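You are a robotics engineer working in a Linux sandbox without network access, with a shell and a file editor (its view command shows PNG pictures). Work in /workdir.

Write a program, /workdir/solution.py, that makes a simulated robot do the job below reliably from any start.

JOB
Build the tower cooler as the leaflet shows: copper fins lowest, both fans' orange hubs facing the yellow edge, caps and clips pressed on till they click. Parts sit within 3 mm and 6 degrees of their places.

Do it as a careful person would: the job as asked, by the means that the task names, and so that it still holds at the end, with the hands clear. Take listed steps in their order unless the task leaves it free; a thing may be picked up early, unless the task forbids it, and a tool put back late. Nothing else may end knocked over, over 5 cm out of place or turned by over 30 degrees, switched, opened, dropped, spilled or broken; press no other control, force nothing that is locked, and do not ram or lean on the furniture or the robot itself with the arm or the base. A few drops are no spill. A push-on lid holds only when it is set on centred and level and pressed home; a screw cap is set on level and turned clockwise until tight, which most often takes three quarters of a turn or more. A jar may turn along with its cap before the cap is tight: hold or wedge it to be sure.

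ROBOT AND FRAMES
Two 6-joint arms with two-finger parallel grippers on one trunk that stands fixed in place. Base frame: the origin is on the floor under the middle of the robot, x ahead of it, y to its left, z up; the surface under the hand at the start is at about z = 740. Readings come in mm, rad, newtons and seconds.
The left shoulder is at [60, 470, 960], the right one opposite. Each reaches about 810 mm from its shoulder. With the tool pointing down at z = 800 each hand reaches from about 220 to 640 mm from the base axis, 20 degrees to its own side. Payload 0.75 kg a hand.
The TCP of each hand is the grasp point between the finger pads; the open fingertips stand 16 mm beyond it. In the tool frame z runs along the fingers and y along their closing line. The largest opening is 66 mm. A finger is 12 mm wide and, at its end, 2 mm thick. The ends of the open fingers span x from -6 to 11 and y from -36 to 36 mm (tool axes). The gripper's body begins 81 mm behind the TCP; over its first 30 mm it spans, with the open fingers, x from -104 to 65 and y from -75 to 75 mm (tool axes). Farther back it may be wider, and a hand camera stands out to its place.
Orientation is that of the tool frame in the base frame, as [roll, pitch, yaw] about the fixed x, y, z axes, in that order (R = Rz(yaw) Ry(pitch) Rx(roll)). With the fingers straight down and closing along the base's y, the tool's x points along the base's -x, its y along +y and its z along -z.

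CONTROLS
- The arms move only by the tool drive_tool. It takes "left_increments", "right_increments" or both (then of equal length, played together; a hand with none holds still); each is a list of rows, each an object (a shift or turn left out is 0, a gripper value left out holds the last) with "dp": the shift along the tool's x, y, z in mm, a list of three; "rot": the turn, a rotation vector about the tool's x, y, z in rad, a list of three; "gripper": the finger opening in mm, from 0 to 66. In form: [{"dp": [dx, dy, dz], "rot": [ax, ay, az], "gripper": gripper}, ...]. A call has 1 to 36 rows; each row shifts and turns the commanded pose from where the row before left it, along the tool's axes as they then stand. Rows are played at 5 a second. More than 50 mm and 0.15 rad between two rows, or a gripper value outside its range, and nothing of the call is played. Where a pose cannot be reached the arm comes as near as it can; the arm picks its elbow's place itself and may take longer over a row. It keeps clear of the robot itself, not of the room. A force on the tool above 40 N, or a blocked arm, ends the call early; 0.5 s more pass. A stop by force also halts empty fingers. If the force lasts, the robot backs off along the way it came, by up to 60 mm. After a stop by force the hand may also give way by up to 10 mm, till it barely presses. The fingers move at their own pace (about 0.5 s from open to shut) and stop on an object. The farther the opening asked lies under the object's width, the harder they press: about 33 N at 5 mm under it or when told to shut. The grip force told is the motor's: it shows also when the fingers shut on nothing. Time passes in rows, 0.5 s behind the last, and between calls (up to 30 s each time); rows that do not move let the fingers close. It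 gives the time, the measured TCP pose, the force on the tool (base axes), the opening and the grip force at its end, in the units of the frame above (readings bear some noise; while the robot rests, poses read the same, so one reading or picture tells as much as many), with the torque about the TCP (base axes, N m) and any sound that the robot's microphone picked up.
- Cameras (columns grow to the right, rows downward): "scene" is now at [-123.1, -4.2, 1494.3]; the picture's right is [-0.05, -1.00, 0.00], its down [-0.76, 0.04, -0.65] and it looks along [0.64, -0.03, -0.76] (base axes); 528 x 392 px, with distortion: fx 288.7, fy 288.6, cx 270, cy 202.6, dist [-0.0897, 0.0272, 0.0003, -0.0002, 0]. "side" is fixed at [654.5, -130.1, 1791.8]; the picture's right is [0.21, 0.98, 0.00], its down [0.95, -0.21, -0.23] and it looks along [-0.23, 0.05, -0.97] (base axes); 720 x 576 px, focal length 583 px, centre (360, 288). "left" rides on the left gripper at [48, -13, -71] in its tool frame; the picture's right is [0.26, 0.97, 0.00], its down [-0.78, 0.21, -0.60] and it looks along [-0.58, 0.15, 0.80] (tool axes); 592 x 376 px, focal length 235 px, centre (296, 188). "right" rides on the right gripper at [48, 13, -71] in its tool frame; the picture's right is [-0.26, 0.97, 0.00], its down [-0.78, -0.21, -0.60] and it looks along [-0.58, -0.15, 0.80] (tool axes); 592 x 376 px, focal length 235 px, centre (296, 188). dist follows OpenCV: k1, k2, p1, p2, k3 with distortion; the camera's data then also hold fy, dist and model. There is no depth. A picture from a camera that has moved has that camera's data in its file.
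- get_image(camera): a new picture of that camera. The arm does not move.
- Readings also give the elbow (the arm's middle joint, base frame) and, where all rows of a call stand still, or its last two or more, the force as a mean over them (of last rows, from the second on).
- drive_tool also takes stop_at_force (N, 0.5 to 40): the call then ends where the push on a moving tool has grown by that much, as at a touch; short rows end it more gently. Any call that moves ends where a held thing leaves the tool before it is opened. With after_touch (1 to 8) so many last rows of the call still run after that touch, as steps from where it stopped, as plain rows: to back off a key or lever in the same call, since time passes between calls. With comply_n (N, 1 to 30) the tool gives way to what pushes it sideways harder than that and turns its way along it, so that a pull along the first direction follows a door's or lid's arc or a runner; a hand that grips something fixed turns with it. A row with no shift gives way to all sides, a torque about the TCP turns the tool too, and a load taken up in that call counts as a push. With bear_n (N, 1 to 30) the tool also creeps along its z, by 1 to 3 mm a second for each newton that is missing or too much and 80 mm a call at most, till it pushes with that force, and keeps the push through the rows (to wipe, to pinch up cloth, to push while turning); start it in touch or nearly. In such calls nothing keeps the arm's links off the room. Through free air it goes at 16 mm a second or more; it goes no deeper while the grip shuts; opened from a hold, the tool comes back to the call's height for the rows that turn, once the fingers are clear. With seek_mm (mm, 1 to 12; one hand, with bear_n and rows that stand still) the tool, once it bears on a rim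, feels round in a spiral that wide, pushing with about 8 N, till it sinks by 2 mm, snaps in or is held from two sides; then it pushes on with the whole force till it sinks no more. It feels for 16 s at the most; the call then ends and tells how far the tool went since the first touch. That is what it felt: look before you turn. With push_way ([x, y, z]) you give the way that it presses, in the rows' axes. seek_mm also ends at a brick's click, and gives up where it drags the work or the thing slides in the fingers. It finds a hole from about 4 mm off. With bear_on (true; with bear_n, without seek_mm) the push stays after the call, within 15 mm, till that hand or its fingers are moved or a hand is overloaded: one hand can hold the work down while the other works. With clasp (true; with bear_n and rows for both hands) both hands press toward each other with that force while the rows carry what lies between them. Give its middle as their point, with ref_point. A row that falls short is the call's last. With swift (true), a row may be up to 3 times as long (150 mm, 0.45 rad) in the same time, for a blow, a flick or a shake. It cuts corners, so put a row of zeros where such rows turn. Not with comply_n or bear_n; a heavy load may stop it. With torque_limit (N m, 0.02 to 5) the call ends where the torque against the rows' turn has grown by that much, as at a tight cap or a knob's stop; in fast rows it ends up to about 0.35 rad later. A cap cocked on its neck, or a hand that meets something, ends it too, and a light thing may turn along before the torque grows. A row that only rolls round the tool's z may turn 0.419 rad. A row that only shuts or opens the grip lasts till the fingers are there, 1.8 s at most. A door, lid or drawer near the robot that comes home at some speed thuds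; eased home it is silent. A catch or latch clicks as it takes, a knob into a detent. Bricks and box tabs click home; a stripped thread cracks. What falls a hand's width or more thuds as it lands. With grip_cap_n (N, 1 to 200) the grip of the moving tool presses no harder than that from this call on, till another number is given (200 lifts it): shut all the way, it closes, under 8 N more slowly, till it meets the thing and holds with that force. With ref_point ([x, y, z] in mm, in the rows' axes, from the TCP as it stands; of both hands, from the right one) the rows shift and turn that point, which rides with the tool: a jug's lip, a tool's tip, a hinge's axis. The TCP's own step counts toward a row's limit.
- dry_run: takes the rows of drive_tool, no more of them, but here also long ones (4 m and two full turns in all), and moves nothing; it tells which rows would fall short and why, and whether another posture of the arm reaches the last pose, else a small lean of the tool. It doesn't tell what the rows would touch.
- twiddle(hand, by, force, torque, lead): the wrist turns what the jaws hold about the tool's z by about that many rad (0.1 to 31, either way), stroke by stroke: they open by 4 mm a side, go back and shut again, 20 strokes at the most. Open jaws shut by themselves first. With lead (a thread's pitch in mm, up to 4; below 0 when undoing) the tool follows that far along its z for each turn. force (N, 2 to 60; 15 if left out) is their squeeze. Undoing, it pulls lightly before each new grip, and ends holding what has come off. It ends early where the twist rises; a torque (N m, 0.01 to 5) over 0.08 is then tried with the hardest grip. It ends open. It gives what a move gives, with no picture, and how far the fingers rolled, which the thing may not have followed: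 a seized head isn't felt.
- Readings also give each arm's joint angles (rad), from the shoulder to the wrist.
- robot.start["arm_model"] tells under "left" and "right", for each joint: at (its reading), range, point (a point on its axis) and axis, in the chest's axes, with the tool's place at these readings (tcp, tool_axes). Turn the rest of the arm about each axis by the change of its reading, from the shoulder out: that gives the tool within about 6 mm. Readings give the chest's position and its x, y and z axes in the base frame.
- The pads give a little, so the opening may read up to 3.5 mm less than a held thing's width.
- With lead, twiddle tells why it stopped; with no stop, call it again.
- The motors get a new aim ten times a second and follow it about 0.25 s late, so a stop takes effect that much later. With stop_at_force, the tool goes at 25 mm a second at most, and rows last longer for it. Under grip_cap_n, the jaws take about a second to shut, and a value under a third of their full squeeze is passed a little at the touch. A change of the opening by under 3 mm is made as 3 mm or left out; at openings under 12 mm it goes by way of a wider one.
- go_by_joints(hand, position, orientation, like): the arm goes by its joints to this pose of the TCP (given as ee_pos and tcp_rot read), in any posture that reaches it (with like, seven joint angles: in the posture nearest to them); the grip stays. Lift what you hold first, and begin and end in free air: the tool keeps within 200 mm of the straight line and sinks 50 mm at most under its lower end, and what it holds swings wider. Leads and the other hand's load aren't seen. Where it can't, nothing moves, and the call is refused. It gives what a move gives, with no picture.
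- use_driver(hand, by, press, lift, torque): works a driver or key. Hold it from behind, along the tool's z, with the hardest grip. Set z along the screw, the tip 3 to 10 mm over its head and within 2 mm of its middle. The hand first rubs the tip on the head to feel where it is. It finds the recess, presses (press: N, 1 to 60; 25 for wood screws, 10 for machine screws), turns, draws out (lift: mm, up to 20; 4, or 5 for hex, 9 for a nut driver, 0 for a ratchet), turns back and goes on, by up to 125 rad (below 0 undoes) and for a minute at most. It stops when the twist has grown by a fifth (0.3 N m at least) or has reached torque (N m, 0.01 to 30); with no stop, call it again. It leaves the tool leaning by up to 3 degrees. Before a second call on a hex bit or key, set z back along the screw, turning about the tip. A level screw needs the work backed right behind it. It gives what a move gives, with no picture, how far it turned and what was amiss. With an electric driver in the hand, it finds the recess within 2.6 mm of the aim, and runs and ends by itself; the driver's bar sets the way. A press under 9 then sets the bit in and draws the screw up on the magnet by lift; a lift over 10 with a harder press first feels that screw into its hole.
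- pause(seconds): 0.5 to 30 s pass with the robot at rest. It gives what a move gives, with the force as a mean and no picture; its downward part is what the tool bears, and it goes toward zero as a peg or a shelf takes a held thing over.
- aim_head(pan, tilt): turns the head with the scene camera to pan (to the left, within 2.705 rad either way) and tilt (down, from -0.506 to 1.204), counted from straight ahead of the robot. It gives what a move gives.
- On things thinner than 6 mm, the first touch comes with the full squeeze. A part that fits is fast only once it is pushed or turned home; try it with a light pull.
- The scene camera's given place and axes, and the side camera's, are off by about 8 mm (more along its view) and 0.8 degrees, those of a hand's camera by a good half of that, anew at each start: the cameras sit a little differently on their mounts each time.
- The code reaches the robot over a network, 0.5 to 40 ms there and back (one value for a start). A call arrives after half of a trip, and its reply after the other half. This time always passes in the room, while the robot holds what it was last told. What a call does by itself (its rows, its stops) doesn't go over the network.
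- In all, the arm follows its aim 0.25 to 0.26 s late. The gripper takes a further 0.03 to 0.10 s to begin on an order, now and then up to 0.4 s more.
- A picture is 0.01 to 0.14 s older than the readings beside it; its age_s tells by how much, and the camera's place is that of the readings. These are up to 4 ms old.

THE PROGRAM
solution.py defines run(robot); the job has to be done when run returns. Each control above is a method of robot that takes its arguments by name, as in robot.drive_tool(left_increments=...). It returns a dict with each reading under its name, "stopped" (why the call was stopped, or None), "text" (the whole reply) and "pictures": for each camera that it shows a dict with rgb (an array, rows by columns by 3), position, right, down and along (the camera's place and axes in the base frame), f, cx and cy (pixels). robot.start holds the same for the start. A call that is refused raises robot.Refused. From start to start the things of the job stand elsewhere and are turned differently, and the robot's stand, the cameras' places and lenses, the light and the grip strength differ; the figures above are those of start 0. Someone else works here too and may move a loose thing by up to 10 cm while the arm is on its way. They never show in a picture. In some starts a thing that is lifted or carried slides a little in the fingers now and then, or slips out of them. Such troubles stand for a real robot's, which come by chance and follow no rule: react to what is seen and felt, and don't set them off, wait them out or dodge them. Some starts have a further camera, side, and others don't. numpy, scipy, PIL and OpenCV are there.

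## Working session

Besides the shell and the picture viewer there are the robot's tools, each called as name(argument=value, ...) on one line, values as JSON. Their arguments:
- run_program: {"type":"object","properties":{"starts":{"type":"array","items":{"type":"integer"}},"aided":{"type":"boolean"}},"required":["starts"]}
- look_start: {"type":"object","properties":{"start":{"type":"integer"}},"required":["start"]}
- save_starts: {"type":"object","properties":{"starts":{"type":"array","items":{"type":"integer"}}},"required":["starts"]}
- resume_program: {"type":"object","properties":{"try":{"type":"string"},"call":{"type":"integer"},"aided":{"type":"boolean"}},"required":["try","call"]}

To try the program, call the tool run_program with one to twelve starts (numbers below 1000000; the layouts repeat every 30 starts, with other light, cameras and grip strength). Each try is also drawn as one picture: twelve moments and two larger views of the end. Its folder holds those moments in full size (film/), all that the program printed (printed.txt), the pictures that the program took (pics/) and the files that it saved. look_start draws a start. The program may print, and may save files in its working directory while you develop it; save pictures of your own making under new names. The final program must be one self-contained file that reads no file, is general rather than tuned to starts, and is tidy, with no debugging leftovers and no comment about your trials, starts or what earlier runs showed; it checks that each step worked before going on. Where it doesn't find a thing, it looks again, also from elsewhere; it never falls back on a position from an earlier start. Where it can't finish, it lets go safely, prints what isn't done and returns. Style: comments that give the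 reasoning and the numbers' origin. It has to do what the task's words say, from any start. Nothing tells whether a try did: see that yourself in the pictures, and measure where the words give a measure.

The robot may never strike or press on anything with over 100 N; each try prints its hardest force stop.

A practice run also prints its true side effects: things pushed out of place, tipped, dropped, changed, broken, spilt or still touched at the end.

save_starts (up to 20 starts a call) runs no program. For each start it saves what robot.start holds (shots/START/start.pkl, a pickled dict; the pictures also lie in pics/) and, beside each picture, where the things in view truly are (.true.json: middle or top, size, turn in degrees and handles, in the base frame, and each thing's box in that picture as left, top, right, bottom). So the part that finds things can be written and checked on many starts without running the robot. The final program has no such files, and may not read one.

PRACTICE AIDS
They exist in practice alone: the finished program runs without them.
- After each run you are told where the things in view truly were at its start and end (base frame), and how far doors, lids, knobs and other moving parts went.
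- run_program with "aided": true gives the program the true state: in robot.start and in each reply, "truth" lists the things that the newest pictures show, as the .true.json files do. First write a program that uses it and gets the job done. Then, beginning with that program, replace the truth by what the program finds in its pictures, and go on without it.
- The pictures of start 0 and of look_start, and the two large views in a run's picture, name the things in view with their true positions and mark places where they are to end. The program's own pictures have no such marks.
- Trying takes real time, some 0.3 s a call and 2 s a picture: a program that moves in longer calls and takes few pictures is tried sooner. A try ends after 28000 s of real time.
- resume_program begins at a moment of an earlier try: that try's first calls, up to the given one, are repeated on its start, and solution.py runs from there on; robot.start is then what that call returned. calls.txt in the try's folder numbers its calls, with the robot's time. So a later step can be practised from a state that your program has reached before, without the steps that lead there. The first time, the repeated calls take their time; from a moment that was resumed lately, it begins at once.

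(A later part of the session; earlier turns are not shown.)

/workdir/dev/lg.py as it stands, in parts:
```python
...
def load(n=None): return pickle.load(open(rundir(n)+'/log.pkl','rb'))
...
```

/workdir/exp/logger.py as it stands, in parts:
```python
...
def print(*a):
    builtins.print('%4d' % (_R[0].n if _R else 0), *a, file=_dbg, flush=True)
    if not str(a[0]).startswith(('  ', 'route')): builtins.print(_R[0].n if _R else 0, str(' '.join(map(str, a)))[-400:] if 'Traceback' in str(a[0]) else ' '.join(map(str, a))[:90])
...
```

```bash
cd /workdir; cat src/m_job.py src/z_run.py; python3 - <<'E'
import pickle,numpy as np
L=pickle.load(open('runs/050_start21/log.pkl','rb'))
prev={}
for e in L:
    t=e['out'].get('truth')
    if not t: continue
    s=[(tuple(np.round(x['centre']).astype(int)),round(x['yaw']),round(x['tilt'])) for x in t if x['name']=='aluminium fin pack']
    new=[x for x in s if x not in prev]
    for x in s: prev[x]=1
    if new: print(e['n'],[(tuple(int(v) for v in a),b,c) for a,b,c in new])
E
```

```text
# ======================================================================================
# The job.  These are the leaflet's steps, each with its seat on the core.
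# ======================================================================================
STEPS = ([("cradle", shift(z=BLOCK_TOP))]
         + [(kind, shift(z=BLOCK_TOP + CRADLE_DECK + LAYER * k)) for k, kind in enumerate(["copper"] * 2 + ["aluminium"] * 4 + ["cover"])]
         + [("cap", shift(x, y, SOCKET_SEAT)) for x, y in PIPES]
         + [("fan", shift(0, y, BLOCK_TOP + POCKET_FLOOR)) for y in (-POCKET_Y, POCKET_Y)]
         + [("clip", shift(x, y, SOCKET_SEAT)) for x, y in POSTS])


class Builder(Fitter):
    def fit_part(self, kind, seat):
        """Fetch a part, put it on, and check it.  Only then does it count as part of the tower."""
        turns = {"fan": (0,), "cap": range(0, 360, 15)}.get(kind, (0, 180))     # those that make no difference
        arm, goal = self.fetch(kind, [(0, self.core.pose @ seat @ turn(z=a * DEG)) for a in turns], ROD_TOP - seat[2, 3] + 22)
        part, seat, felt = arm.load, inv(self.core.pose) @ goal, True
        try:
            {"cap": self.snap_on, "clip": self.snap_on, "fan": self.slot}.get(kind, self.thread)(arm, seat)
        except Trouble:
            if arm.holds_on() or norm((arm.pose @ arm.grasp - self.core.pose @ seat)[:2, 3]) > 40:
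                raise
            felt = False        # it slipped out over the tower, and may have fallen into place
        part.pose = self.core.pose @ seat
        self.lost.append(part)
        self.let_go(arm, 8)
        on = (kind in ("cap", "clip") and arm.clicked) or self.is_on(arm, part, seat, felt)
        self.lost.remove(part)
        if on and kind in ("cap", "clip") and not self.snaps_home(arm, kind, seat):
            self.loose.append(part)     # it is taken off and looked at afresh
            self.set_aside(part, NOWHERE)
            self.lose(part)
            raise Trouble("the %s does not click" % kind)
        if on:
            self.add_to_tower(kind, seat)

    def withdraw(self):
        """After trouble: note what has slipped away, and draw empty hands back."""
        for arm in self.arms:
            part, arm.load = arm.load, None
            if part is not None:
                arm.set_grip(0)
                if arm.holds_on():
                    arm.load = part
                    continue
                part.pose = arm.pose @ arm.grasp
                self.lost.append(part)
            elif arm.grip == 0 and arm.opening > 1:
                arm.set_grip(min(WIDEST, arm.opening + 10))
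            if norm((arm.pose - self.other(arm).pose)[:3, 3]) < 150:
                arm.move(arm.drawn_in(arm.pose @ shift(z=-60)), pace=15)
            elif arm.lowest(arm.pose) < CRUISE - 10:
                arm.move(arm.raised(arm.pose), pace=15)

    def unload(self):
        """Set down what is still in hand, as nearly upright as the grip allows, and if possible not
        where a lost part may have got to."""
        unsure = sum((footprint(part.kind, part.pose, 100) for part in self.lost), NOWHERE)
        for arm in self.arms:
            for reserved in (unsure, NOWHERE):
                for tilt in (0, 10, 90, 100, 180):
                    if arm.load is not None:
                        spots = self.handy_spots(arm.load, on_mat(arm.load.kind, tilt), reserved, arm)
                        _, goal = self.best_goal(arm, arm.grasp, arm.hold.width, spots, 25)
                        if goal is not None:
                            self.put(arm, goal)
            if arm.load is not None:
                raise Failure("there is no room to set the %s down" % arm.load.kind)

    def recover(self, kind):
        """Get back to a state in which the hands are empty, and the parts' places are known and fit for a grip.
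        Trouble with a part that can wait is left for later: it may be easier once others are gone."""
        self.withdraw()
        self.unload()
        for _ in range(15):
            for part in sorted(self.lost, key=lambda part: part is not self.core):
                if self.find_again(part, everywhere=part.kind in ("core", kind)):
                    self.lost.remove(part)
                    self.sited &= part is not self.core
                elif part is self.core:
                    raise Failure("the core cannot be found")
            if not any(self.set_right(part) for part in self.loose if part.awkward):
                return
        raise Failure("a part has fallen and cannot be set right")

    def build(self):
        self.survey()
        for number, (kind, seat) in enumerate(STEPS):
            self.do_step(number, kind, seat)

    def do_step(self, number, kind, seat):
        for attempt in range(20):
            try:
                if attempt or self.lost:
                    self.recover(kind)
                if not self.sited:
                    self.site_core()
                if len(self.built) == number:
                    self.fit_part(kind, seat)
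                if len(self.built) > number:
                    return
            except Trouble as trouble:
                print("Once more, as %s." % trouble)
        raise Failure("the %s could not be put on" % kind)

    def stand_back(self):
        self.withdraw()
        self.unload()
        for arm in self.arms:
            arm.park()


def run(robot):
    builder = Builder(robot)
    for action in (builder.build, builder.stand_back):
        try:
            action()
        except (Failure, Trouble, robot.Refused) as failure:
            print("Stopped, as %s." % failure)
    left = [kind for kind, _ in STEPS[len(builder.built):]]
    print("Not put on: %s." % ", ".join(left) if left else "The cooler is built.")
339 [((293, -40, 780), -104, 55), ((581, 184, 759), -103, 0), ((343, -5, 805), -55, 0), ((532, 306, 759), -103, 0)]
379 [((279, -76, 780), 45, 103)]
380 [((887, -257, 4), 171, 180)]
429 [((345, -4, 807), -54, 1)]
430 [((344, -4, 805), -54, 0)]
805 [((532, 306, 782), -102, 0)]
807 [((301, -34, 875), -55, 0)]
809 [((345, -2, 870), -55, 0)]
810 [((345, -2, 867), -54, 0)]
811 [((345, -4, 864), -54, 0)]
812 [((343, -3, 862), -54, 0)]
813 [((344, -3, 860), -54, 0)]
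814 [((344, -3, 857), -54, 0)]
815 [((345, -3, 850), -54, 0)]
816 [((344, -4, 814), -54, 0)]
828 [((345, -4, 805), -54, 0)]
829 [((345, -4, 825), -54, 0), ((344, -4, 834), -54, 0)]
831 [((264, -63, 863), -54, 4), ((264, -63, 871), -54, 4)]
833 [((343, -3, 864), -54, 2), ((343, -3, 872), -54, 2)]
834 [((344, -2, 858), -54, 2), ((344, -2, 867), -54, 2)]
835 [((345, -3, 855), -54, 2), ((345, -3, 864), -54, 2)]
836 [((345, -3, 853), -54, 2), ((345, -3, 862), -54, 2)]
837 [((345, -4, 836), -54, 2), ((344, -4, 844), -54, 3)]
838 [((344, -3, 809), -54, 2), ((344, -3, 817), -54, 2)]
839 [((344, -3, 805), -54, 0), ((344, -3, 814), -54, 0)]
991 [((345, -3, 805), -54, 0)]
992 [((344, -4, 835), -54, 1)]
995 [((422, -130, 765), -138, 12)]
997 [((421, -135, 749), -139, 10)]
998 [((423, -134, 748), -139, 10)]
1000 [((422, -133, 744), -139, 0)]
1010 [((423, -133, 744), -138, 0)]
1011 [((423, -135, 767), -138, 1)]
1013 [((304, -34, 872), -54, 0)]
1015 [((344, -3, 871), -54, 1)]
1016 [((344, -3, 866), -54, 0)]
1017 [((345, -3, 863), -54, 0)]
1018 [((344, -4, 860), -54, 1)]
1019 [((345, -4, 846), -54, 1)]
1020 [((345, -4, 818), -54, 0)]
1252 [((344, -3, 805), -55, 0)]
1316 [((307, -33, 870), -54, 1)]
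1318 [((344, -3, 872), -54, 1)]
1319 [((343, -3, 866), -54, 1)]
1320 [((344, -4, 864), -54, 1)]
1321 [((344, -3, 862), -54, 1)]
1322 [((344, -4, 846), -54, 1)]
1323 [((344, -3, 818), -54, 1)]
```

```bash
cd /workdir; python3 - <<'E'
import pickle,numpy as np
np.set_printoptions(precision=1,suppress=True,linewidth=200)
L=pickle.load(open('runs/050_start21/log.pkl','rb'))
for e in L:
    if 372<=e['n']+338<=383 or 372<=e['n']<=383:
        if e['n']<372 or e['n']>383: continue
        o=e['out']; 
        print(e['n'],e['name'],{k:(len(v) if isinstance(v,list) else v) for k,v in e['kw'].items()},o.get('stopped'),[np.array(o.get(s+k)) for s in ('left_','right_') for k in ('ee_pos','force')] if 'left_ee_pos' in o else '')
        if 'right_tcp_rot' in o: print('     rot',np.array(o['left_tcp_rot'])*57.3,np.array(o['right_tcp_rot'])*57.3, o['left_gripper_width'],o['right_gripper_width'])
        for t in o.get('truth') or ():
            if t['name']=='aluminium fin pack' and abs(t['centre'][1])<300 and t['centre'][1]<-20: print('      ',t['centre'],t['yaw'],t['tilt'],t['foot_top_z'])
E
grep -n "examine" runs/050_start21/debug.txt | head -5 | cut -c1-250; cat src/c_parts.py | sed -n 1,75p
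```

```text
372 get_image {'camera': 'right'} None 
       [293.0, -40.0, 780.0] -104.0 55 [740.0, 820.0]
373 drive_tool {'right_increments': 10} None [array([257.5, 524.4, 958.5]), array([1.8, 0.1, 0. ]), array([249.9,  -9.8, 947.8]), array([-0.7, -2.8,  0.1])]
     rot [177.4  -1.4 179.9] [ 177.    -1.9 -155.1] 0.0 0.0
       [293.0, -40.0, 780.0] -104.0 55 [740.0, 820.0]
374 get_image {'camera': 'right'} None 
       [293.0, -40.0, 780.0] -104.0 55 [740.0, 820.0]
375 drive_tool {'right_increments': 10} None [array([257.3, 524.4, 958.4]), array([ 1.7, -1.1, -0.5]), array([326.5, -15.5, 859.2]), array([ 0.6, -0.4,  1.7])]
     rot [177.4  -1.4 179.9] [ 177.7   20.6 -119.5] 0.0 0.0
       [293.0, -40.0, 780.0] -104.0 55 [740.0, 820.0]
376 drive_tool {'right_increments': 5} None [array([257.2, 524.4, 958.4]), array([ 1.4, -0.2,  0. ]), array([328.1, -15.9, 844.9]), array([ 1.1, -0.4,  1.5])]
     rot [177.4  -1.4 179.9] [ 178.2   20.7 -119.3] 0.0 0.0
       [293.0, -40.0, 780.0] -104.0 55 [740.0, 820.0]
377 drive_tool {'right_increments': 1} None [array([257.2, 524.4, 958.3]), array([ 0.4,  0.3, -0.3]), array([328.4, -15.4, 839.4]), array([0.4, 0.3, 1.4])]
     rot [177.4  -1.4 179.9] [ 178.1   21.  -119.9] 0.0 0.0
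       [293.0, -40.0, 780.0] -104.0 55 [740.0, 820.0]
378 drive_tool {'right_increments': 1} None [array([257.2, 524.4, 958.3]), array([ 0.7, -0.5, -0.1]), array([327.3, -15.8, 833.7]), array([-0.1, -0.2,  0.6])]
     rot [177.4  -1.4 179.9] [ 177.9   20.5 -119.8] 0.0 0.0
       [293.0, -40.0, 780.0] -104.0 55 [740.0, 820.0]
379 drive_tool {'right_increments': 12, 'stop_at_force': 20} None [array([257.3, 524.4, 958.4]), array([ 1.1, -0.2,  0.1]), array([282.3, -42. , 833.4]), array([ 2.1,  2.6, -2.3])]
     rot [177.4  -1.4 179.9] [ 178.4   20.4 -119.7] 0.0 0.0
       [279.0, -76.0, 780.0] 45.0 103 [740.0, 820.0]
380 drive_tool {'right_increments': 6} None [array([257.3, 524.4, 958.4]), array([ 1.3,  0.5, -0.6]), array([280.9, -42.9, 857.8]), array([ 0.1,  0.2, -1.9])]
     rot [177.4  -1.4 179.9] [ 178.1   20.7 -119.5] 0.0 0.0
       [887.0, -257.0, 4.0] 171.0 180 [0.0, 8.0]
381 drive_tool {'right_increments': 8} None [array([257.3, 524.4, 958.4]), array([ 0.5, -0.2, -0.4]), array([243.2, -74.1, 998.1]), array([ 0.3,  0.5, -1.5])]
     rot [177.4  -1.4 179.9] [ 176.6    0.9 -114.2] 0.0 0.0
       [887.0, -257.0, 4.0] 171.0 180 [0.0, 8.0]
382 get_image {'camera': 'right'} None 
       [887.0, -257.0, 4.0] 171.0 180 [0.0, 8.0]
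383 drive_tool {'right_increments': 13} None [array([257.2, 524.5, 958.4]), array([1., 0., 0.]), array([ 588.6, -198.1,  950.2]), array([-5.4, -2.5, -1.3])]
     rot [177.4  -1.4 179.9] [177.6  13.6 178.3] 0.0 0.0
       [887.0, -257.0, 4.0] 171.0 180 [0.0, 8.0]
2: 346    examine aluminium [665.44 -92.77 773.24] 47 [[(0.94, False), (0.84, False)], [(0.83, True)], [(0.79, False)]] 0.0
3: 350    examine aluminium [ 672.92 -139.61  745.34] 40 [[(0.91, True), (0.81, False)], [], []] 0.0
4: 354    examine aluminium [ 680.98 -155.48  737.79] 40 [[(0.9, True), (0.83, False)], [], []] 0.0
5: 358    examine aluminium [ 638.6  -151.91  784.81] 39 [[(0.77, False), (0.87, True)], [], []] 0.0
6: 367    examine aluminium [537.44 298.08 761.61] 1 [[(0.85, False), (0.86, True)], [(0.99, True)], [(0.95, True)]] 0.0
# ======================================================================================
# The parts.  Sizes were measured with the hand cameras.  Each origin is the middle of the
# underside; x is the plates' long way, and the yellow edge and the hubs face -y.
# ======================================================================================
PIPES = [(-17.0, -12.0), (17.0, -12.0), (-17.0, 12.0), (17.0, 12.0)]   # these take the caps
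POSTS = [(-34.0, 0.0), (34.0, 0.0)]                                    # these take the clips
ROD_TOP = 112.0
BLOCK_TOP = 28.0        # the cradle sits on the core's copper block
CRADLE_DECK = 16.0      # the fin packs sit on the cradle's deck
POCKET_FLOOR = 9.0
POCKET_DEPTH = 13.0
POCKET_Y = 35.0
PLATE = 8.0             # thickness of a fin pack and of the cover
LAYER = 8.45            # and their distance in the stack
STACK_TOP = BLOCK_TOP + CRADLE_DECK + 6 * LAYER + PLATE
SOCKET_SEAT = ROD_TOP - 8       # a rod goes 8 mm deep into a cap or a clip
PACKS = ("copper", "aluminium")
PLATES = PACKS + ("cover",)
FAN_FACE = shift(z=40) @ turn(x=90 * DEG)


def drilled(shape, z):
    for x, y in PIPES + POSTS:
        shape.mark(circle(x, y, 3.25, 12), z, weight=1.3)
    return shape


def core_shape():
    s = Shape(3.0).prism(rectangle(-64.8, 64.8, -55.1, 55.1), 0, 15.6, weights=(0.4, 0.4, 1))
    s.mark(rectangle(-60.4, 60.4, -55.3, -47.7), 16.1)
    s.prism(rectangle(-39.6, 39.6, -19.3, 19.3), 15.6, 28.3, weights=(0.3, 0.3, 1))
    for x0, x1 in ((-59.8, -41), (41, 59.8)):
        s.prism(rectangle(x0, x1, -11.8, 11.8), 15.6, 23.3, weights=(0, 0, 0.6))
    for x, y in PIPES + POSTS:
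        s.prism(circle(x, y, 2.95, 12), 28.3, ROD_TOP - 2.2, weights=(0.5, 1, 0))
        s.prism(circle(x, y, 2.95, 12), ROD_TOP - 2.2, ROD_TOP, circle(x, y, 1.7, 12))
    return s


def cradle_shape():
    s = Shape(3.0).prism(rectangle(-44.1, 44.1, -51, 51), 0, POCKET_FLOOR, weights=(0.6, 0.6, 0))
    s.prism(rectangle(-44.1, 44.1, -22.1, 22.1, 2.2), POCKET_FLOOR, CRADLE_DECK, weights=(0.3, 0, 1))
    for flip in (np.eye(4), turn(z=np.pi)):
        for wall, rim in (((-44.1, 44.1, 48.1, 51), (-44.1, 44.1, 49.6, 51)),
                          ((40.5, 44.1, 24.8, 48.1), (42.5, 44.1, 24.8, 48.1)),
                          ((-44.1, -40.5, 24.8, 48.1), (-44.1, -42.5, 24.8, 48.1))):
            s.prism(rectangle(*wall), POCKET_FLOOR, 17.5, frame=flip, weights=(0, 0, 0))
            s.prism(rectangle(*wall), 17.5, 22, rectangle(*rim), flip, weights=(0.3, 0, 0.3))
    return drilled(s, CRADLE_DECK)


def plate_shape(corner):
    return drilled(Shape().prism(rectangle(-40.05, 40.05, -22.05, 22.05, corner), 0, PLATE, weights=(0.5, 0.3, 1)), PLATE)


def fan_shape():
    """From above only the short edges tell where a fan is along its length, so they count more."""
    s = Shape().prism(rectangle(-40, 40, -40, 40, 4), -12.5, 12.5, frame=FAN_FACE, weights=(1, 3, 1))
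    for face in (FAN_FACE, FAN_FACE @ turn(y=np.pi)):
        s.mark(circle(0, 0, 38, 40), 12.5, face, 0.5)
    return s.mark(circle(0, 0, 13, 24), 12.5, FAN_FACE)


def clip_shape():
    s = Shape(2.0).prism(rectangle(-5, 5, -51.5, 51.5), 14.7, 24)
    s.prism(circle(0, 0, 5.9), 0, 14.7, weights=(1, 1, 0)).mark(circle(0, 0, 3.2, 12), 0, turn(x=np.pi))
    for flip in (np.eye(4), turn(z=np.pi)):
        s.line(*carry(flip, [(-5, 51.5, 24), (5, 51.5, 24)]), flip[:3, 1], UP, weight=3)     # as with a fan
        s.prism(rectangle(-5, 5, 48.2, 51.5), 5.2, 14.7, frame=flip, weights=(0, 1, 0))
        s.prism(rectangle(-5, 5, 50.8, 51.5), 1.4, 5.2, rectangle(-5, 5, 48.2, 51.5), flip, (0.6, 0.6, 0))
    return s


def cap_shape():
    """The sides mirror whatever is around, so the flat top counts most."""
```

```bash
cd /workdir; cat src/i_plan.py
```

```text
# ======================================================================================
# Planning: which hand takes a part, and how.  An upright tool is best.  Swinging the tips
# outward (pitch) gains up to 150 mm of reach; a grip askew turns the part as the fingers shut.
# ======================================================================================
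TIP_HALF_WIDTH = 5.0
GENTLE = (0, 8, 15, 22, -10, -20)                       # degrees of pitch for putting a part on
ANY_PITCH = GENTLE + (29, 35, 40, 45, 50, 55, -30, -40)
STEEP = (45, 40, -40)                                   # the most that keeps the hand's body off the mat
ROLL = np.arange(0, 64, 9) * DEG                        # so far the hand turns with a part that it rolls up,
TIP_UP = np.array([73, 83, 93]) * DEG                   # and then it only draws the part's top along
Way = collections.namedtuple("Way", "cost part arm grip goal blockers")


class Hold:
    """A place to pinch a part: a frame with the fingertips at its origin, the closing line along
    y and the hand along z.  Only a `true` hold is good enough for putting the part on."""

    def __init__(self, frame, width, cost=0.0, skews=(0,), true=False, spare=14.0, beyond=0.0, circular=False):
        self.frame, self.width, self.cost, self.skews, self.true = frame, width, cost, skews, true
        self.spare = spare          # how much wider the fingers open
        self.beyond = beyond        # how far pitched tips pass the place
        self.circular = circular    # whether every skew is as good as none


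OVER_BAR = Hold(shift(z=17.5) @ turn(z=90 * DEG), 10, true=True)      # a clip from above


def holds(part):
    askew, lying = (0, 12, -12, 24, -24, 34, -34), turn(y=-90 * DEG)
    if part.kind == "core":     # low down, or a pull would tip it: the copper block, a tab, a pair of rods or one rod
        found = [Hold(shift(x, 0, z), 39, abs(x) / 3, spare=16) for x, z in ((0, 23), (12, 22), (-12, 22), (22, 21), (-22, 21), (30, 21), (-30, 21))]
        found += [Hold(shift(x, 0, 17.5), 23.6, 20, spare=16) for x in (-53, 53)]
        found += [Hold(shift(0, y, 36) @ turn(z=90 * DEG), 40, 20, spare=10, beyond=5) for y in (-12, 12)]
        return found + [Hold(shift(x, y, 34) @ turn(z=np.arctan2(y, x) + a * DEG), 6, 25, spare=9, beyond=5)
                        for x, y in PIPES + POSTS for a in (-70, -50, -25, 0, 25, 50, 70)]
    if part.kind == "fan":
        return [Hold(shift(x, 0, 72), 25, abs(x), askew + (46, -46), x == 0, 20) for x in (0, 15, -15, 28, -28)]
    if part.kind == "cap":
        return [{0: Hold(shift(z=4), 12, 0, range(-90, 90, 15), True, circular=True),
                 90: Hold(shift(4.8, 0, 6) @ lying, 12, beyond=1.5),
                 180: Hold(shift(z=8.3) @ turn(y=np.pi), 12, 0, range(0, 360, 20), circular=True)}[tilt_of(part.pose)]]
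    if part.kind == "clip":
        if tilt_of(part.pose) == 0:
            return [OVER_BAR]
        across = lying @ turn(z=90 * DEG)       # the bar beside the socket, the bar with the socket, or the socket
        return ([Hold(shift(3, y, 19.35) @ across, 9.3, 5 + abs(abs(y) - 33), askew + (46, -46), True) for y in (-33, 33, -27, 27, -39, 39, -21, 21)]
                + [Hold(shift(3, 0, 12) @ across, 24, 0, askew[:3]), Hold(shift(3, 0, 6) @ lying, 12, 25, askew[:5]),
                   Hold(shift(2, 0, 2) @ lying, 12, 35, askew[:5])])
    floor = POCKET_FLOOR if part.kind == "cradle" else 0.0
    found = [Hold(shift(x, 0, floor + 2), 44.1, abs(x), askew, abs(x) < 20) for x in (0, 12, -12, 27, -27)]
    if part.kind == "cradle":   # or one of its walls
        found += [Hold(shift(0, y, floor + 3), 3, 45, askew + (46, -46)) for y in (-49.5, 49.5)]
        found += [Hold(shift(x, y, floor + 3) @ turn(z=90 * DEG), 3.6, 55, askew[:3]) for x in (-42.3, 42.3) for y in (-35, 35)]
    return found


class Grip:
    """A hold with a turn of the hand.  `tool` is the hand's pose in the part's frame as the
    fingers shut, and `held` the part's pose in the tool frame afterwards."""

    def __init__(self, hold, flip, pitch=0.0, skew=0.0):
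        self.hold, self.pitch, self.skew = hold, pitch, 0.0 if hold.circular else skew
        frame = hold.frame @ shift(hold.beyond * np.sign(pitch) * np.cos(flip), 0, TIP_HALF_WIDTH * abs(np.sin(pitch)))
        self.tool = frame @ pointing_down(flip + skew, pitch) @ shift(*-TIP)
        self.held = inv(frame @ pointing_down(flip, pitch) @ shift(*-TIP))
        self.opening = min(WIDEST, hold.width / np.cos(self.skew) + 2 * TIP_HALF_WIDTH * abs(np.tan(self.skew)) + hold.spare)


def grips(part, pitches, true):
    """(cost, grip), cheapest first."""
    options = [(hold.cost + abs(pitch) * (1 + (pitch < 0) / 4) + 1.5 * abs(skew) * (not hold.circular), hold, flip, pitch, skew)
               for hold in holds(part) if hold.true or not true
               for skew in hold.skews if hold.circular or not true or abs(skew) <= 12
               for flip in (0, np.pi) for pitch in pitches]
    options.sort(key=lambda option: option[0])
    return ((cost, Grip(hold, flip, pitch * DEG, skew * DEG)) for cost, hold, flip, pitch, skew in options)


def posture_cost(arm, T):
    """A stretched arm or a wrist near its stops leaves little room for corrections."""
    q = arm.joints_for(T)
    return max(0.0, arm.stretch(T) - REACH + 25) / 3 + 2 * abs(q[5]) + 10 * max(0.0, abs(q[5]) - 2.3) + 3 * abs(q[3])


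def can_work(arm, T, rise):
    """Whether the hand gets to a pose and straight up from it."""
    return arm.reaches(T, 6) and arm.reaches(shift(z=rise) @ T, 4) and abs(arm.joints_for(T)[5] - arm.joints_for(shift(z=rise) @ T)[5]) < 1


def ground_points(kind, pose):
    """Points about 12 mm apart under a part that lies square to the axes."""
    corners = corners_of(kind, pose)
    return lattice(*(np.linspace(a, b, int((b - a) / 12) + 2) for a, b in zip(corners.min(0)[:2], corners.max(0)[:2])), 0)


def half_size(kind, pose):
    """A level frame on the mat under a part's middle, and the part's half length and half width in it."""
    frame = shift(*centre_of(kind, pose)[:2], TABLE) @ turn(z=heading(pose, level_axis(pose)))
    return frame, np.abs(carry(inv(frame), corners_of(kind, pose))).max(0) * (1, 1, 0)


def pushed(kind, pose, point, stroke):
    """Where a part ends if a point of it is pushed along.  The friction under it is taken to act
    on a ring at the mean distance of its underside from its middle."""
    frame, half = half_size(kind, pose)
    centre, spread, move = frame[:3, 3], half @ half / 3.5, np.eye(4)
    for _ in range(8):
        pivot = carry(move, centre)
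        lever = np.cross(UP, carry(move, point) - pivot)
        spin = lever @ stroke / 8 / (spread + lever @ lever)
        move = shift(*pivot + stroke / 8 - spin * lever) @ turn(z=spin) @ shift(*-pivot) @ move
    return move @ pose


def lies_on(upper, lower):
    """Whether lifting one part would disturb another.  Between two that only touch, a small
    or a higher one counts as the upper."""
    def rank(part):
        return part.kind in ("cap", "clip"), middle(part)[2]

    if "core" in (upper.kind, lower.kind) or norm(upper.pose[:3, 3] - lower.pose[:3, 3]) > 130 or rank(upper) <= rank(lower):
        return False
    points = carry(upper.pose, SHAPES[upper.kind].edges[:, :3])
    return any(SHAPES[lower.kind].depth(carry(inv(lower.pose), points - rise * UP)).max() > 0 for rise in (4, 10, 20))


class Planner(Bench):
    def in_the_way(self, T, opening, but=None, margin=2.0, under=()):
        """The parts that the hand would touch on coming down to pose T; None if it would touch the
        bench, or if its body would come low over things that are not known."""
        points, body = carry(T, hand_points(opening)), carry(T, HAND_BODY)
        unknown = ~self.mat[cells(body[body[:, 2] < TABLE + 26])]
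        if points[:, 2].min() < TABLE - 1.5 or body[:, 2].min() < TABLE + 9 or unknown.sum() > 0.1 * len(unknown):
            return None
        touched = []
        for part in self.standing(but):
            near = points[(norm(points[:, :2] - part.pose[:2, 3], axis=1) < 95) & (points[:, 2] < CRUISE)]
            near = np.vstack([near + rise * UP for rise in (0, 5, 12)])
            if len(near) and self.shape_of(part).depth(carry(inv(part.pose), near)).max() > (1.0 if part in under else -margin):
                touched.append(part)
        return touched

    def lying_on(self, part):
        return [p for p in self.loose if p is not part and lies_on(p, part)]

    def picks(self, arm, part, pitches=ANY_PITCH, true=False, limit=14):
        """The arm's cheapest ways to take a part: (cost, grip, parts to clear away first)."""
        found, shape = [], self.shape_of(part)
        if norm(part.pose[:2, 3] - arm.shoulder[:2]) > REACH + HAND:
            return found
        under = [p for p in self.loose if p is not part and lies_on(part, p)] + [self.core] * int(part.pose[2, 3] > TABLE + 20)
        for cost, grip in grips(part, pitches, true):
            T = part.pose @ grip.tool
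            if (not can_work(arm, T, 25) or shape.depth(carry(grip.tool, hand_points(grip.opening))).max() > -1.0
                    or (part is self.core and not clears_rods(grip.tool, grip.opening))):
                continue
            blockers = self.in_the_way(T, grip.opening, part, under=under)
            if blockers is not None and not set(blockers) & {self.core, *under}:
                failures = sum(norm(offset(tool, grip.tool) * (1, 1, 1, 20, 20, 20)) < 8 for tool in part.failed)
                found.append((cost + posture_cost(arm, T) + 80 * len(blockers) + 25 * failures, grip, blockers))
                if sum(not blockers for _, _, blockers in found) >= limit:
                    break
        return sorted(found, key=lambda pick: pick[0])

    def best_goal(self, arm, held, width, goals, rise, part=None, bound=np.inf):
        """Of the goals (cost, pose), cheapest first, the best for a part held this way: (cost, pose)."""
        best, tool = (bound, None), inv(held)
        for cost, goal in goals:
            T = goal @ tool
            if cost >= best[0]:
                break
            if T[2, 2] < -0.55 and can_work(arm, T, rise) and cost + posture_cost(arm, T) < best[0]:
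                if self.in_the_way(T, width + 6, part, 0.3) == []:
                    best = cost + posture_cost(arm, T), goal
        return best

    def plan(self, part, goals, rise, pitches=ANY_PITCH, true=False):
        """The cheapest way to bring a part to one of the goals, or None."""
        best, way = np.inf, None
        for arm in self.arms:
            for cost, grip, blockers in self.picks(arm, part, pitches, true, 40 if true else 14):
                more, goal = self.best_goal(arm, grip.held, grip.hold.width, goals, rise, part, best - cost)
                if goal is not None:
                    best, way = cost + more, Way(cost + more, part, arm, grip, goal, blockers)
        return way

    def brushed(self, arm, part, start, end, in_hole=False):
        """The other parts that the shut hand would touch while it pushes a part; None if it cannot make that push."""
        if not (can_work(arm, start, 25) and arm.reaches(end, 3)):
            return None
        touched = set()
        for share in (0, 1, 0.5, 0.25, 0.75):
            near = self.in_the_way(start + share * (end - start), 0, part if share or in_hole else None)
            if near is None or part in near or self.core in near:
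                return None
            touched.update(near)
        return list(touched)

    def best_push(self, arm, part, cost_at, height=2.0):
        """The push, this high above the mat, that lowers cost_at(the part's pose) most; or None.  The fingertips' lower
        corner goes beside the part, behind a clip's bar, or into a hole.  In place of a grip, this way has the hand's two poses."""
        frame, half = half_size(part.kind, part.pose)
        inward, room = unit((arm.shoulder - frame[:3, 3]) * (1, 1, 0)), self.room([part])
        contacts = [(carry(frame, (normal + along * np.cross(UP, normal)) * half + height * UP), -frame[:3, :3] @ normal, (9, 15))
                    for normal in np.array([(1, 0, 0), (0, 1, 0), (-1, 0, 0), (0, -1, 0)]) for along in (-0.8, 0, 0.8)]
        if part.kind == "clip":
            contacts += [(carry(part.pose, (0, y, 19)) * (1, 1, 0) + (TABLE + 5) * UP, inward, (15, 19)) for y in (-36, -26, -16, 16, 26, 36)]
        elif part.kind not in ("fan", "cap") and not part.awkward:
            deck = CRADLE_DECK if part.kind == "cradle" else PLATE
            contacts += [(carry(part.pose, (x, y, deck - 3.5)), inward, (0,)) for x, y in PIPES + POSTS]
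        best = Way(cost_at(part.pose) - 4, *[None] * 5)
        for (point, way, backs), stroke in itertools.product(contacts, (70, 50, 30, 15)):
            pose = pushed(part.kind, part.pose, point, stroke * way)
            cost = cost_at(pose) if room[cells(corners_of(part.kind, pose))].min() > 3 else np.inf
            for back, pitch in itertools.product(backs, np.array((0, 29, 35, 40, 44, 48)) * DEG):
                T = pointing_down(np.arctan2(-inward[1], -inward[0]), pitch) @ shift(*-TIP - (TIP_HALF_WIDTH, 0, 0))
                start, end = shift(*point - back * way) @ T, shift(*point + stroke * way) @ T
                near = self.brushed(arm, part, start, end, not back) if cost < best.cost and (back or pitch) else None
                if near is not None:
                    more = sum(40 if other.kind == "fan" else 5 for other in near)      # a fan falls easily
                    best = min(best, Way(cost + more, part, arm, (start, end), pose, near), key=lambda option: option.cost)
        return best if best.part and corners_of(part.kind, part.pose)[:, 2].min() < TABLE + 4 else None

    def push_into_reach(self, part):
        """The push that does most to bring a grip within reach, or None."""
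        arm, tools = self.nearest_arm(middle(part)), [Grip(hold, flip, 45 * DEG).tool for hold in holds(part) for flip in (0, np.pi)]
        return self.best_push(arm, part, lambda pose: min(arm.stretch(pose @ tool) for tool in tools) + norm(centre_of(part.kind, pose) - arm.shoulder) / 2)

    def push_clear(self, part):
        """The push that does most to get a part away from the others, and nearer if it is far; or None."""
        room = self.room([part])

        def cost_at(pose):
            far = min(norm(pose[:2, 3] - arm.shoulder[:2]) for arm in self.arms) - 560
            return max(far, 0) / 3 - 3 * min(room[cells(corners_of(part.kind, pose))].min(), 25)

        return min(filter(None, (self.best_push(arm, part, cost_at) for arm in self.arms)), key=lambda way: way.cost, default=None)

    def best_roll(self, part, pose, room):
        """The best way to roll a part that lies flat at this pose up onto an edge, or None.  In place of
        a grip, it has the frame of that edge and the hand's poses in it."""
        (frame, half), top = half_size(part.kind, pose), corners_of(part.kind, pose)[:, 2].max()
        thickness, ways = 25 if part.kind == "fan" else 22, []
        for quarter, flip, pitch, arm in itertools.product(range(4), (0, np.pi), (0, 12, 24, 35, -15), self.arms):
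            width, length = np.roll(half[:2], quarter)
            edge = shift(z=top - thickness - TABLE) @ frame @ turn(z=quarter * np.pi / 2) @ shift(y=-length)
            # One fingertip goes 8 mm down the side, and the other as far across the top as it can.
            hand = shift(0, -31.5, TIP_HALF_WIDTH * abs(np.sin(pitch * DEG))) @ pointing_down(flip, pitch * DEG) @ shift(*-TIP)
            hands = [turn(x=angle) @ shift(0, 2 * length, thickness - 8) @ turn(x=-7.3 * DEG - max(angle - ROLL[-1], 0)) @ hand
                     for angle in (*ROLL, *TIP_UP)]
            poses = [edge @ T for T in hands]
            if (can_work(arm, poses[0], 35) and all(arm.reaches(T, 10) for T in poses)
                    and np.abs(np.diff([arm.joints_for(T) for T in poses], axis=0)).max() < 0.6):
                near = [self.in_the_way(T, WIDEST, part) for T in poses]
                landing = room[cells(carry(edge, lattice(np.linspace(-width, width, 5), (-10, -20, -32), 0)))].min()
                if None not in near and self.core not in sum(near, []) and landing > 0:
                    near, failures = list(set(sum(near, []))), sum(norm(offset(T, poses[0])) < 15 for T in part.failed)
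                    cost = abs(pitch) + length + max(posture_cost(arm, T) for T in poses) + 80 * len(near) + 25 * failures
                    ways.append(Way(cost, part, arm, (edge, hands), None, near))
        return min(ways, key=lambda way: way.cost, default=None)

    def push_to_roll(self, part):
        """The push that does most to bring a part that lies flat to where it can be rolled, or None.
        That takes some room, and a place within 480 mm of a shoulder."""
        room, stretch = self.room([part]), np.min([norm((BENCH - arm.shoulder)[:, :2], axis=1) for arm in self.arms], axis=0)
        drawbacks = np.maximum(stretch - 480, 0) + np.maximum(330 - BENCH[:, 0], 0) + 3 * np.maximum(85 - room.ravel(), 0)

        def cost_at(pose):
            roll = self.best_roll(part, pose, room)
            return roll.cost if roll else 300 + (drawbacks + norm((BENCH - centre_of(part.kind, pose))[:, :2], axis=1) / 2).min()

        return min(filter(None, (self.best_push(arm, part, cost_at, 15) for arm in self.arms)), key=lambda way: way.cost, default=None)

    def best_shove(self, part):
        """The best push that knocks a part over the right way or off what it leans on, or None.
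        Its grip is as with best_push."""
        points, room, ways = carry(part.pose, SHAPES[part.kind].edges[:, :3]), self.room([part]), []
        top, face = points[:, 2].max() - 6, part.pose[:3, {"fan": 1, "clip": 0}.get(part.kind, 2)]
        # Near its top is best, but there the tower may be in the way.
        for height, angle in itertools.product((top, min(top, middle(part)[2])), np.arange(0, 360, 30) * DEG):
            way, layer = np.array([np.cos(angle), np.sin(angle), 0]), points[np.abs(points[:, 2] - height) < 7]
            before, after = (self.tower.depth(carry(inv(self.core.pose), points + d * way)).max() for d in (0, 25))
            if after > max(before, 0) + 3:      # it would be jammed against the tower
                continue
            stroke = 30 - ((layer - layer.mean(0)) @ way).min()
            point = np.r_[layer.mean(0)[:2], height] + (30 - stroke) * way
            # A cradle has to fall onto its underside.
            falls = -face @ way if part.kind == "cradle" and face[2] > -0.5 else abs(face @ way)
            there = middle(part) + 60 * way
            cost = 4 * (top - height) - 200 * falls - 2 * min(room[cells(there)], 70) + min(norm((there - arm.shoulder)[:2]) for arm in self.arms) / 3
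            for arm, pitch, yaw in itertools.product(self.arms, np.array((0, 20, 35, 45, -25)) * DEG, (0, -1.3, 1.3)):
                T = pointing_down(np.arctan2(*(point - arm.shoulder)[1::-1]) + yaw, pitch) @ shift(*-TIP)
                start, end = shift(*point - 16 * way) @ T, shift(*point + stroke * way) @ T
                near = self.brushed(arm, part, start, end)
                if near is not None:
                    failures = sum(norm((T - start)[:3, 3]) < 20 for T in part.failed)
                    ways.append(Way(cost + 30 * abs(pitch) + 10 * abs(yaw) + 80 * (len(near) + failures), part, arm, (start, end),
                                    shift(*40 * way) @ part.pose, near))
        return min(ways, key=lambda way: way.cost, default=None)

    # ---- room on the mat
    def room(self, but=(), reserved=NOWHERE):
        """For each cell, the distance to the nearest thing, if the parts in `but` were gone."""
        bare = self.mat.copy()
        for part in but:
            bare |= footprint(part.kind, part.pose, 12 if part.kind in ("fan", "core") else 8)
        for part in self.standing():
            if part not in but:
                bare &= ~footprint(part.kind, part.pose, 12 if part.kind in ("fan", "core") else 0)
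        return CELL * cv2.distanceTransform((bare & ~reserved).astype(np.uint8), cv2.DIST_L2, 5)

    def spots(self, part, rest, reserved=NOWHERE):
        """All (cost, pose) at which a part can rest on bare mat; it is better with room around it, and near by."""
        outline, room, found = ground_points(part.kind, rest), self.room(reserved=reserved), []
        places = lattice(np.arange(270, 620, 10), np.arange(-450, 300, 10), 0)
        for yaw in np.arange(0, 360, 20) * DEG:
            spare, pose = room[cells(places[:, None] + carry(turn(z=yaw), outline))].min(1), turn(z=yaw) @ rest
            costs = 2 * np.maximum(22 - spare, 0) + norm(places[:, :2] - part.pose[:2, 3], axis=1) / 50
            found += [(cost, shift(*place) @ pose) for cost, place in zip(costs[spare >= 8], places[spare >= 8])]
        return found

    def handy_spots(self, part, rest, reserved=NOWHERE, arm=None):
        """The best of those spots that an upright hand (the right one, if none is named) reaches easily."""
        shoulder = (arm or self.arms[1]).shoulder[:2]
        spots = [(cost + max(norm(pose[:2, 3] - shoulder) - 500, 0) / 3, pose) for cost, pose in self.spots(part, rest, reserved)]
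        return sorted(spots, key=lambda spot: spot[0])[:900]

    def relay_spots(self, part, finals):
        """The best spots at which one of these (cost, arm, grip) can take a part."""
        spots = self.spots(part, on_mat(part.kind, tilt_of(part.pose)))
        poses = np.array([pose for _, pose in spots]).reshape(-1, 4, 4)
        first = self.nearest_arm(part.pose[:3, 3])
        base = np.maximum(norm(poses[:, :2, 3] - first.shoulder[:2], axis=1) - 540, 0) / 3 + [cost for cost, _ in spots]
        options, goals = [], {}
        for cost, arm, grip in finals:
            stretch = norm((poses @ grip.tool @ (0, 0, -HAND, 1))[:, :3] - arm.shoulder, axis=1)
            options += [(cost + base[k] + max(stretch[k] - REACH + 40, 0) / 2, k, arm, grip) for k in np.flatnonzero(stretch < REACH - 15)]
        for cost, k, arm, grip in sorted(options, key=lambda option: option[0])[:3000]:
            T = poses[k] @ grip.tool
            if len(goals) < 300 and k not in goals and arm.reaches(T, 20) and self.in_the_way(T, grip.opening, part, 5) == []:
                goals[k] = cost + posture_cost(arm, T), poses[k]
        return sorted(goals.values(), key=lambda goal: goal[0])
```

```bash
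cd /workdir; grep "examine" runs/050_start21/debug.txt | cut -c1-230 | awk '{print}' | head -70
```

```text
 346    examine aluminium [665.44 -92.77 773.24] 47 [[(0.94, False), (0.84, False)], [(0.83, True)], [(0.79, False)]] 0.0
 350    examine aluminium [ 672.92 -139.61  745.34] 40 [[(0.91, True), (0.81, False)], [], []] 0.0
 354    examine aluminium [ 680.98 -155.48  737.79] 40 [[(0.9, True), (0.83, False)], [], []] 0.0
 358    examine aluminium [ 638.6  -151.91  784.81] 39 [[(0.77, False), (0.87, True)], [], []] 0.0
 367    examine aluminium [537.44 298.08 761.61] 1 [[(0.85, False), (0.86, True)], [(0.99, True)], [(0.95, True)]] 0.0
 374    examine aluminium [292.37 -44.19 782.49] 56 [[(0.83, False), (0.83, True)], [(0.89, True)], [(0.87, True)]] 0.0
 386    examine aluminium [ 631.64 -163.23  783.21] 34 [[(0.9, True), (0.77, False)], [], []] 0.0
 390    examine aluminium [ 718.41 -210.71  771.59] 93 [[(0.89, False), (0.89, True)], [], [(0.78, False)]] 0.0
 394    examine aluminium [ 750.11 -215.4   771.99] 93 [[(0.89, False), (0.89, True)], [], []] 0.0
 398    examine aluminium [282.47 -47.87 811.66] 69 [[(0.92, False), (0.96, True)], [(0.84, False)], []] 0.0
 404    examine aluminium [ 641.19 -171.24  776.63] 34 [[(0.92, True)], [], []] 0.0
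 408    examine aluminium [ 702.25 -208.11  772.46] 93 [[(0.89, False), (0.89, True)], [], [(0.87, False)]] 0.0
 412    examine aluminium [290.52 -54.33 803.86] 69 [[(0.97, False), (0.94, True)], [], []] 0.0
 420    examine aluminium [344.53 -10.03 811.46] 20 [[(0.84, True), (0.88, False)], [(0.9, True)], []] 0.0
 438    examine aluminium [304.95 -41.79 758.46] 87 [[(0.97, True)], [], []] 0.0
 442    examine aluminium [ 678.86 -147.47  739.54] 40 [[(0.85, True), (0.84, False)], [], []] 0.0
 448    examine aluminium [ 664.2  -153.2   751.55] 40 [[(0.92, True), (0.85, False)], [], []] 0.0
 452    examine aluminium [ 650.63 -165.79  774.25] 39 [[(0.91, True), (0.76, False)], [], []] 0.0
 456    examine aluminium [295.18 -27.64 761.67] 87 [[(0.94, True)], [], []] 0.0
 460    examine aluminium [ 788.13 -187.38  764.29] 118 [[(0.78, False), (0.78, True)], [], []] 0.0
 466    examine aluminium [296.06 -28.88 817.27] 93 [[(0.79, True)], [(0.77, True)], []] 0.0
 470    examine aluminium [296.06 -28.88 817.27] 93 [[(0.79, True)], [(0.77, True)], [], [], []] 0.0
 475    examine aluminium [536.26 297.78 763.21] 1 [[(0.84, False), (0.84, True)], [], [(0.97, True)]] 0.0
 484    examine aluminium [ 628.71 -626.47  775.87] 48 [[(0.92, False), (0.91, True)], [], []] 0.0
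 489    examine aluminium [371.69   9.93 783.48] 122 [[(0.83, False), (0.91, False)], [(0.93, True)], [(0.92, False)]] 0.0
 497    examine aluminium [585.13 175.61 760.53] 1 [[(0.87, True), (0.87, False)], [(0.98, True)], [(0.92, True)]] 0.0
 508    examine aluminium [718.12 212.99 788.83] 88 [[(0.91, True), (0.78, False)], [(0.85, False)], [(0.85, False)]] 0.0
 515    examine aluminium [301.6  -37.81 758.85] 49 [[(0.84, True)], [], []] 0.0
 521    examine aluminium [312.79 -40.11 763.84] 72 [[(0.95, True), (0.96, False)], [], []] 0.0
 528    examine aluminium [536.89 297.46 762.33] 2 [[(0.88, False), (0.89, True)], [], [(0.97, True)]] 0.0
 538    examine aluminium [711.95 135.48 725.  ] 56 [[(0.85, False), (0.89, False)], [(0.94, True)], [(0.97, True)]] 0.0
 547    examine aluminium [ 668.15 -652.87  746.15] 60 [[(0.9, True), (0.86, False)], [], []] 0.0
 557    examine aluminium [ 669.85 -167.87  748.83] 52 [[(0.91, True), (0.75, False)], [], []] 0.0
 563    examine aluminium [ 727.6  -210.43  784.34] 93 [[(0.9, False), (0.9, True)], [], []] 0.0
 576    examine aluminium [711.78  72.7  723.27] 53 [[(0.97, True), (0.93, False)], [(0.89, True)], [(0.91, True)]] 0.0
 581    examine aluminium [677.69 -15.06 764.23] 52 [[(0.78, False), (0.9, True)], [(0.89, False)], []] 0.0
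 589    examine aluminium [ 706.83 -203.06  774.45] 107 [[(0.9, True), (0.89, False)], [], []] 0.0
 594    examine aluminium [704.66 137.07 726.66] 50 [[(0.95, False), (0.96, True)], [(0.9, False)], []] 0.0
 598    examine aluminium [674.35  88.01 769.18] 49 [[(0.95, False), (0.97, True)], [(0.87, True)], [(0.84, False)]] 0.0
 610    examine aluminium [672.14 170.54 781.99] 55 [[(0.8, False), (0.93, False)], [(0.83, True)], []] 0.0
 615    examine aluminium [ 644.68 -624.19  763.79] 55 [[(0.89, False), (0.92, True)], [], []] 0.0
 620    examine aluminium [722.71 212.48 786.01] 95 [[(0.84, False), (0.9, True)], [], [(0.81, False)]] 0.0
 626    examine aluminium [755.29 226.62 769.17] 100 [[(0.92, False), (0.83, True)], [], []] 0.0
 631    examine aluminium [ 676.72 -131.66  754.89] 50 [[(0.81, False), (0.84, True)], [(0.77, False)], []] 0.0
 638    examine aluminium [728.29 210.04 778.58] 84 [[(0.9, False), (0.88, False)], [(0.81, True)], []] 0.0
 642    examine aluminium [805.82 212.92 773.03] 89 [[(0.88, False), (0.87, False)], [], [(0.9, True)]] 0.0
 646    examine aluminium [709.79  60.95 722.41] 57 [[(0.76, False), (0.98, True)], [(0.81, False)], [(0.93, True)]] 0.0
 653    examine aluminium [302.1  -49.77 780.63] 73 [[(0.92, False), (0.96, True)], [(0.87, False)], []] 0.0
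 659    examine aluminium [ 628.55 -610.24  775.69] 47 [[(0.88, False), (0.92, True)], [], []] 0.0
 664    examine aluminium [536.74 297.77 762.38] 1 [[(0.87, False), (0.87, True)], [], [(0.94, True)]] 0.0
 669    examine aluminium [ 626.22 -582.43  778.63] 48 [[(0.77, False), (0.91, True)], [], []] 0.0
 677    examine aluminium [ 740.96 -216.09  769.02] 95 [[(0.88, False), (0.88, True)], [(0.8, False)], []] 0.0
 682    examine aluminium [716.7  114.72 716.01] 57 [[(0.91, False), (0.9, False)], [(0.94, False)], [(0.96, True)]] 0.0
 695    examine aluminium [ 405.55 -539.12  785.68] 59 [[(0.91, True), (0.94, False)], [], []] 0.0
 701    examine aluminium [ 664.59 -156.73  756.45] 52 [[(0.89, True)], [], []] 0.0
 705    examine aluminium [ 656.03 -153.8   767.5 ] 52 [[(0.8, False), (0.92, True)], [], [(0.9, False)]] 0.0
 711    examine aluminium [764.54 -84.68 770.21] 43 [[(0.94, True), (0.94, False)], [(0.88, False)], []] 0.0
 715    examine aluminium [ 722.74 -200.78  786.12] 92 [[(0.9, False), (0.97, True)], [], [(0.76, False)]] 0.0
 719    examine aluminium [ 693.04 -205.81  776.11] 92 [[(0.87, True), (0.93, False)], [], []] 0.0
 730    examine aluminium [539.22 321.55 769.14] 55 [[(0.76, True)], [], []] 0.0
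 736    examine aluminium [681.35   2.25 759.64] 53 [[(0.78, False), (0.94, True)], [(0.78, False)], [(0.9, False)]] 0.0
 744    examine aluminium [385.21  23.67 765.74] 76 [[(0.94, True)], [], []] 0.0
 749    examine aluminium [ 764.69 -107.09  770.82] 42 [[(0.76, False), (0.76, False)], [], [(0.77, True)]] 0.0
 753    examine aluminium [ 665.31 -104.99  776.39] 56 [[(0.82, False)], [(0.82, False)], [(0.84, True)]] 0.0
 760    examine aluminium [682.83 127.83 763.58] 50 [[(0.95, False), (0.97, True)], [], []] 0.0
 764    examine aluminium [680.98 174.59 766.54] 55 [[(0.86, True), (0.97, False)], [(0.93, True)], [(0.77, False)]] 0.0
 776    examine aluminium [733.95 210.91 786.57] 88 [[(0.89, False), (0.86, False)], [(0.93, True)], [(0.86, False)]] 0.0
 785    examine aluminium [ 403.09 -640.25  764.91] 38 [[(0.76, False), (0.77, True)], [], []] 0.0
 791    examine aluminium [313.16 -43.93 768.27] 72 [[(0.88, True), (0.95, False)], [], []] 0.0
 795    examine aluminium [345.22  -8.84 808.14] 5 [[(0.81, True), (0.86, False)], [(0.88, True)], [(0.81, True)]] 0.0
```

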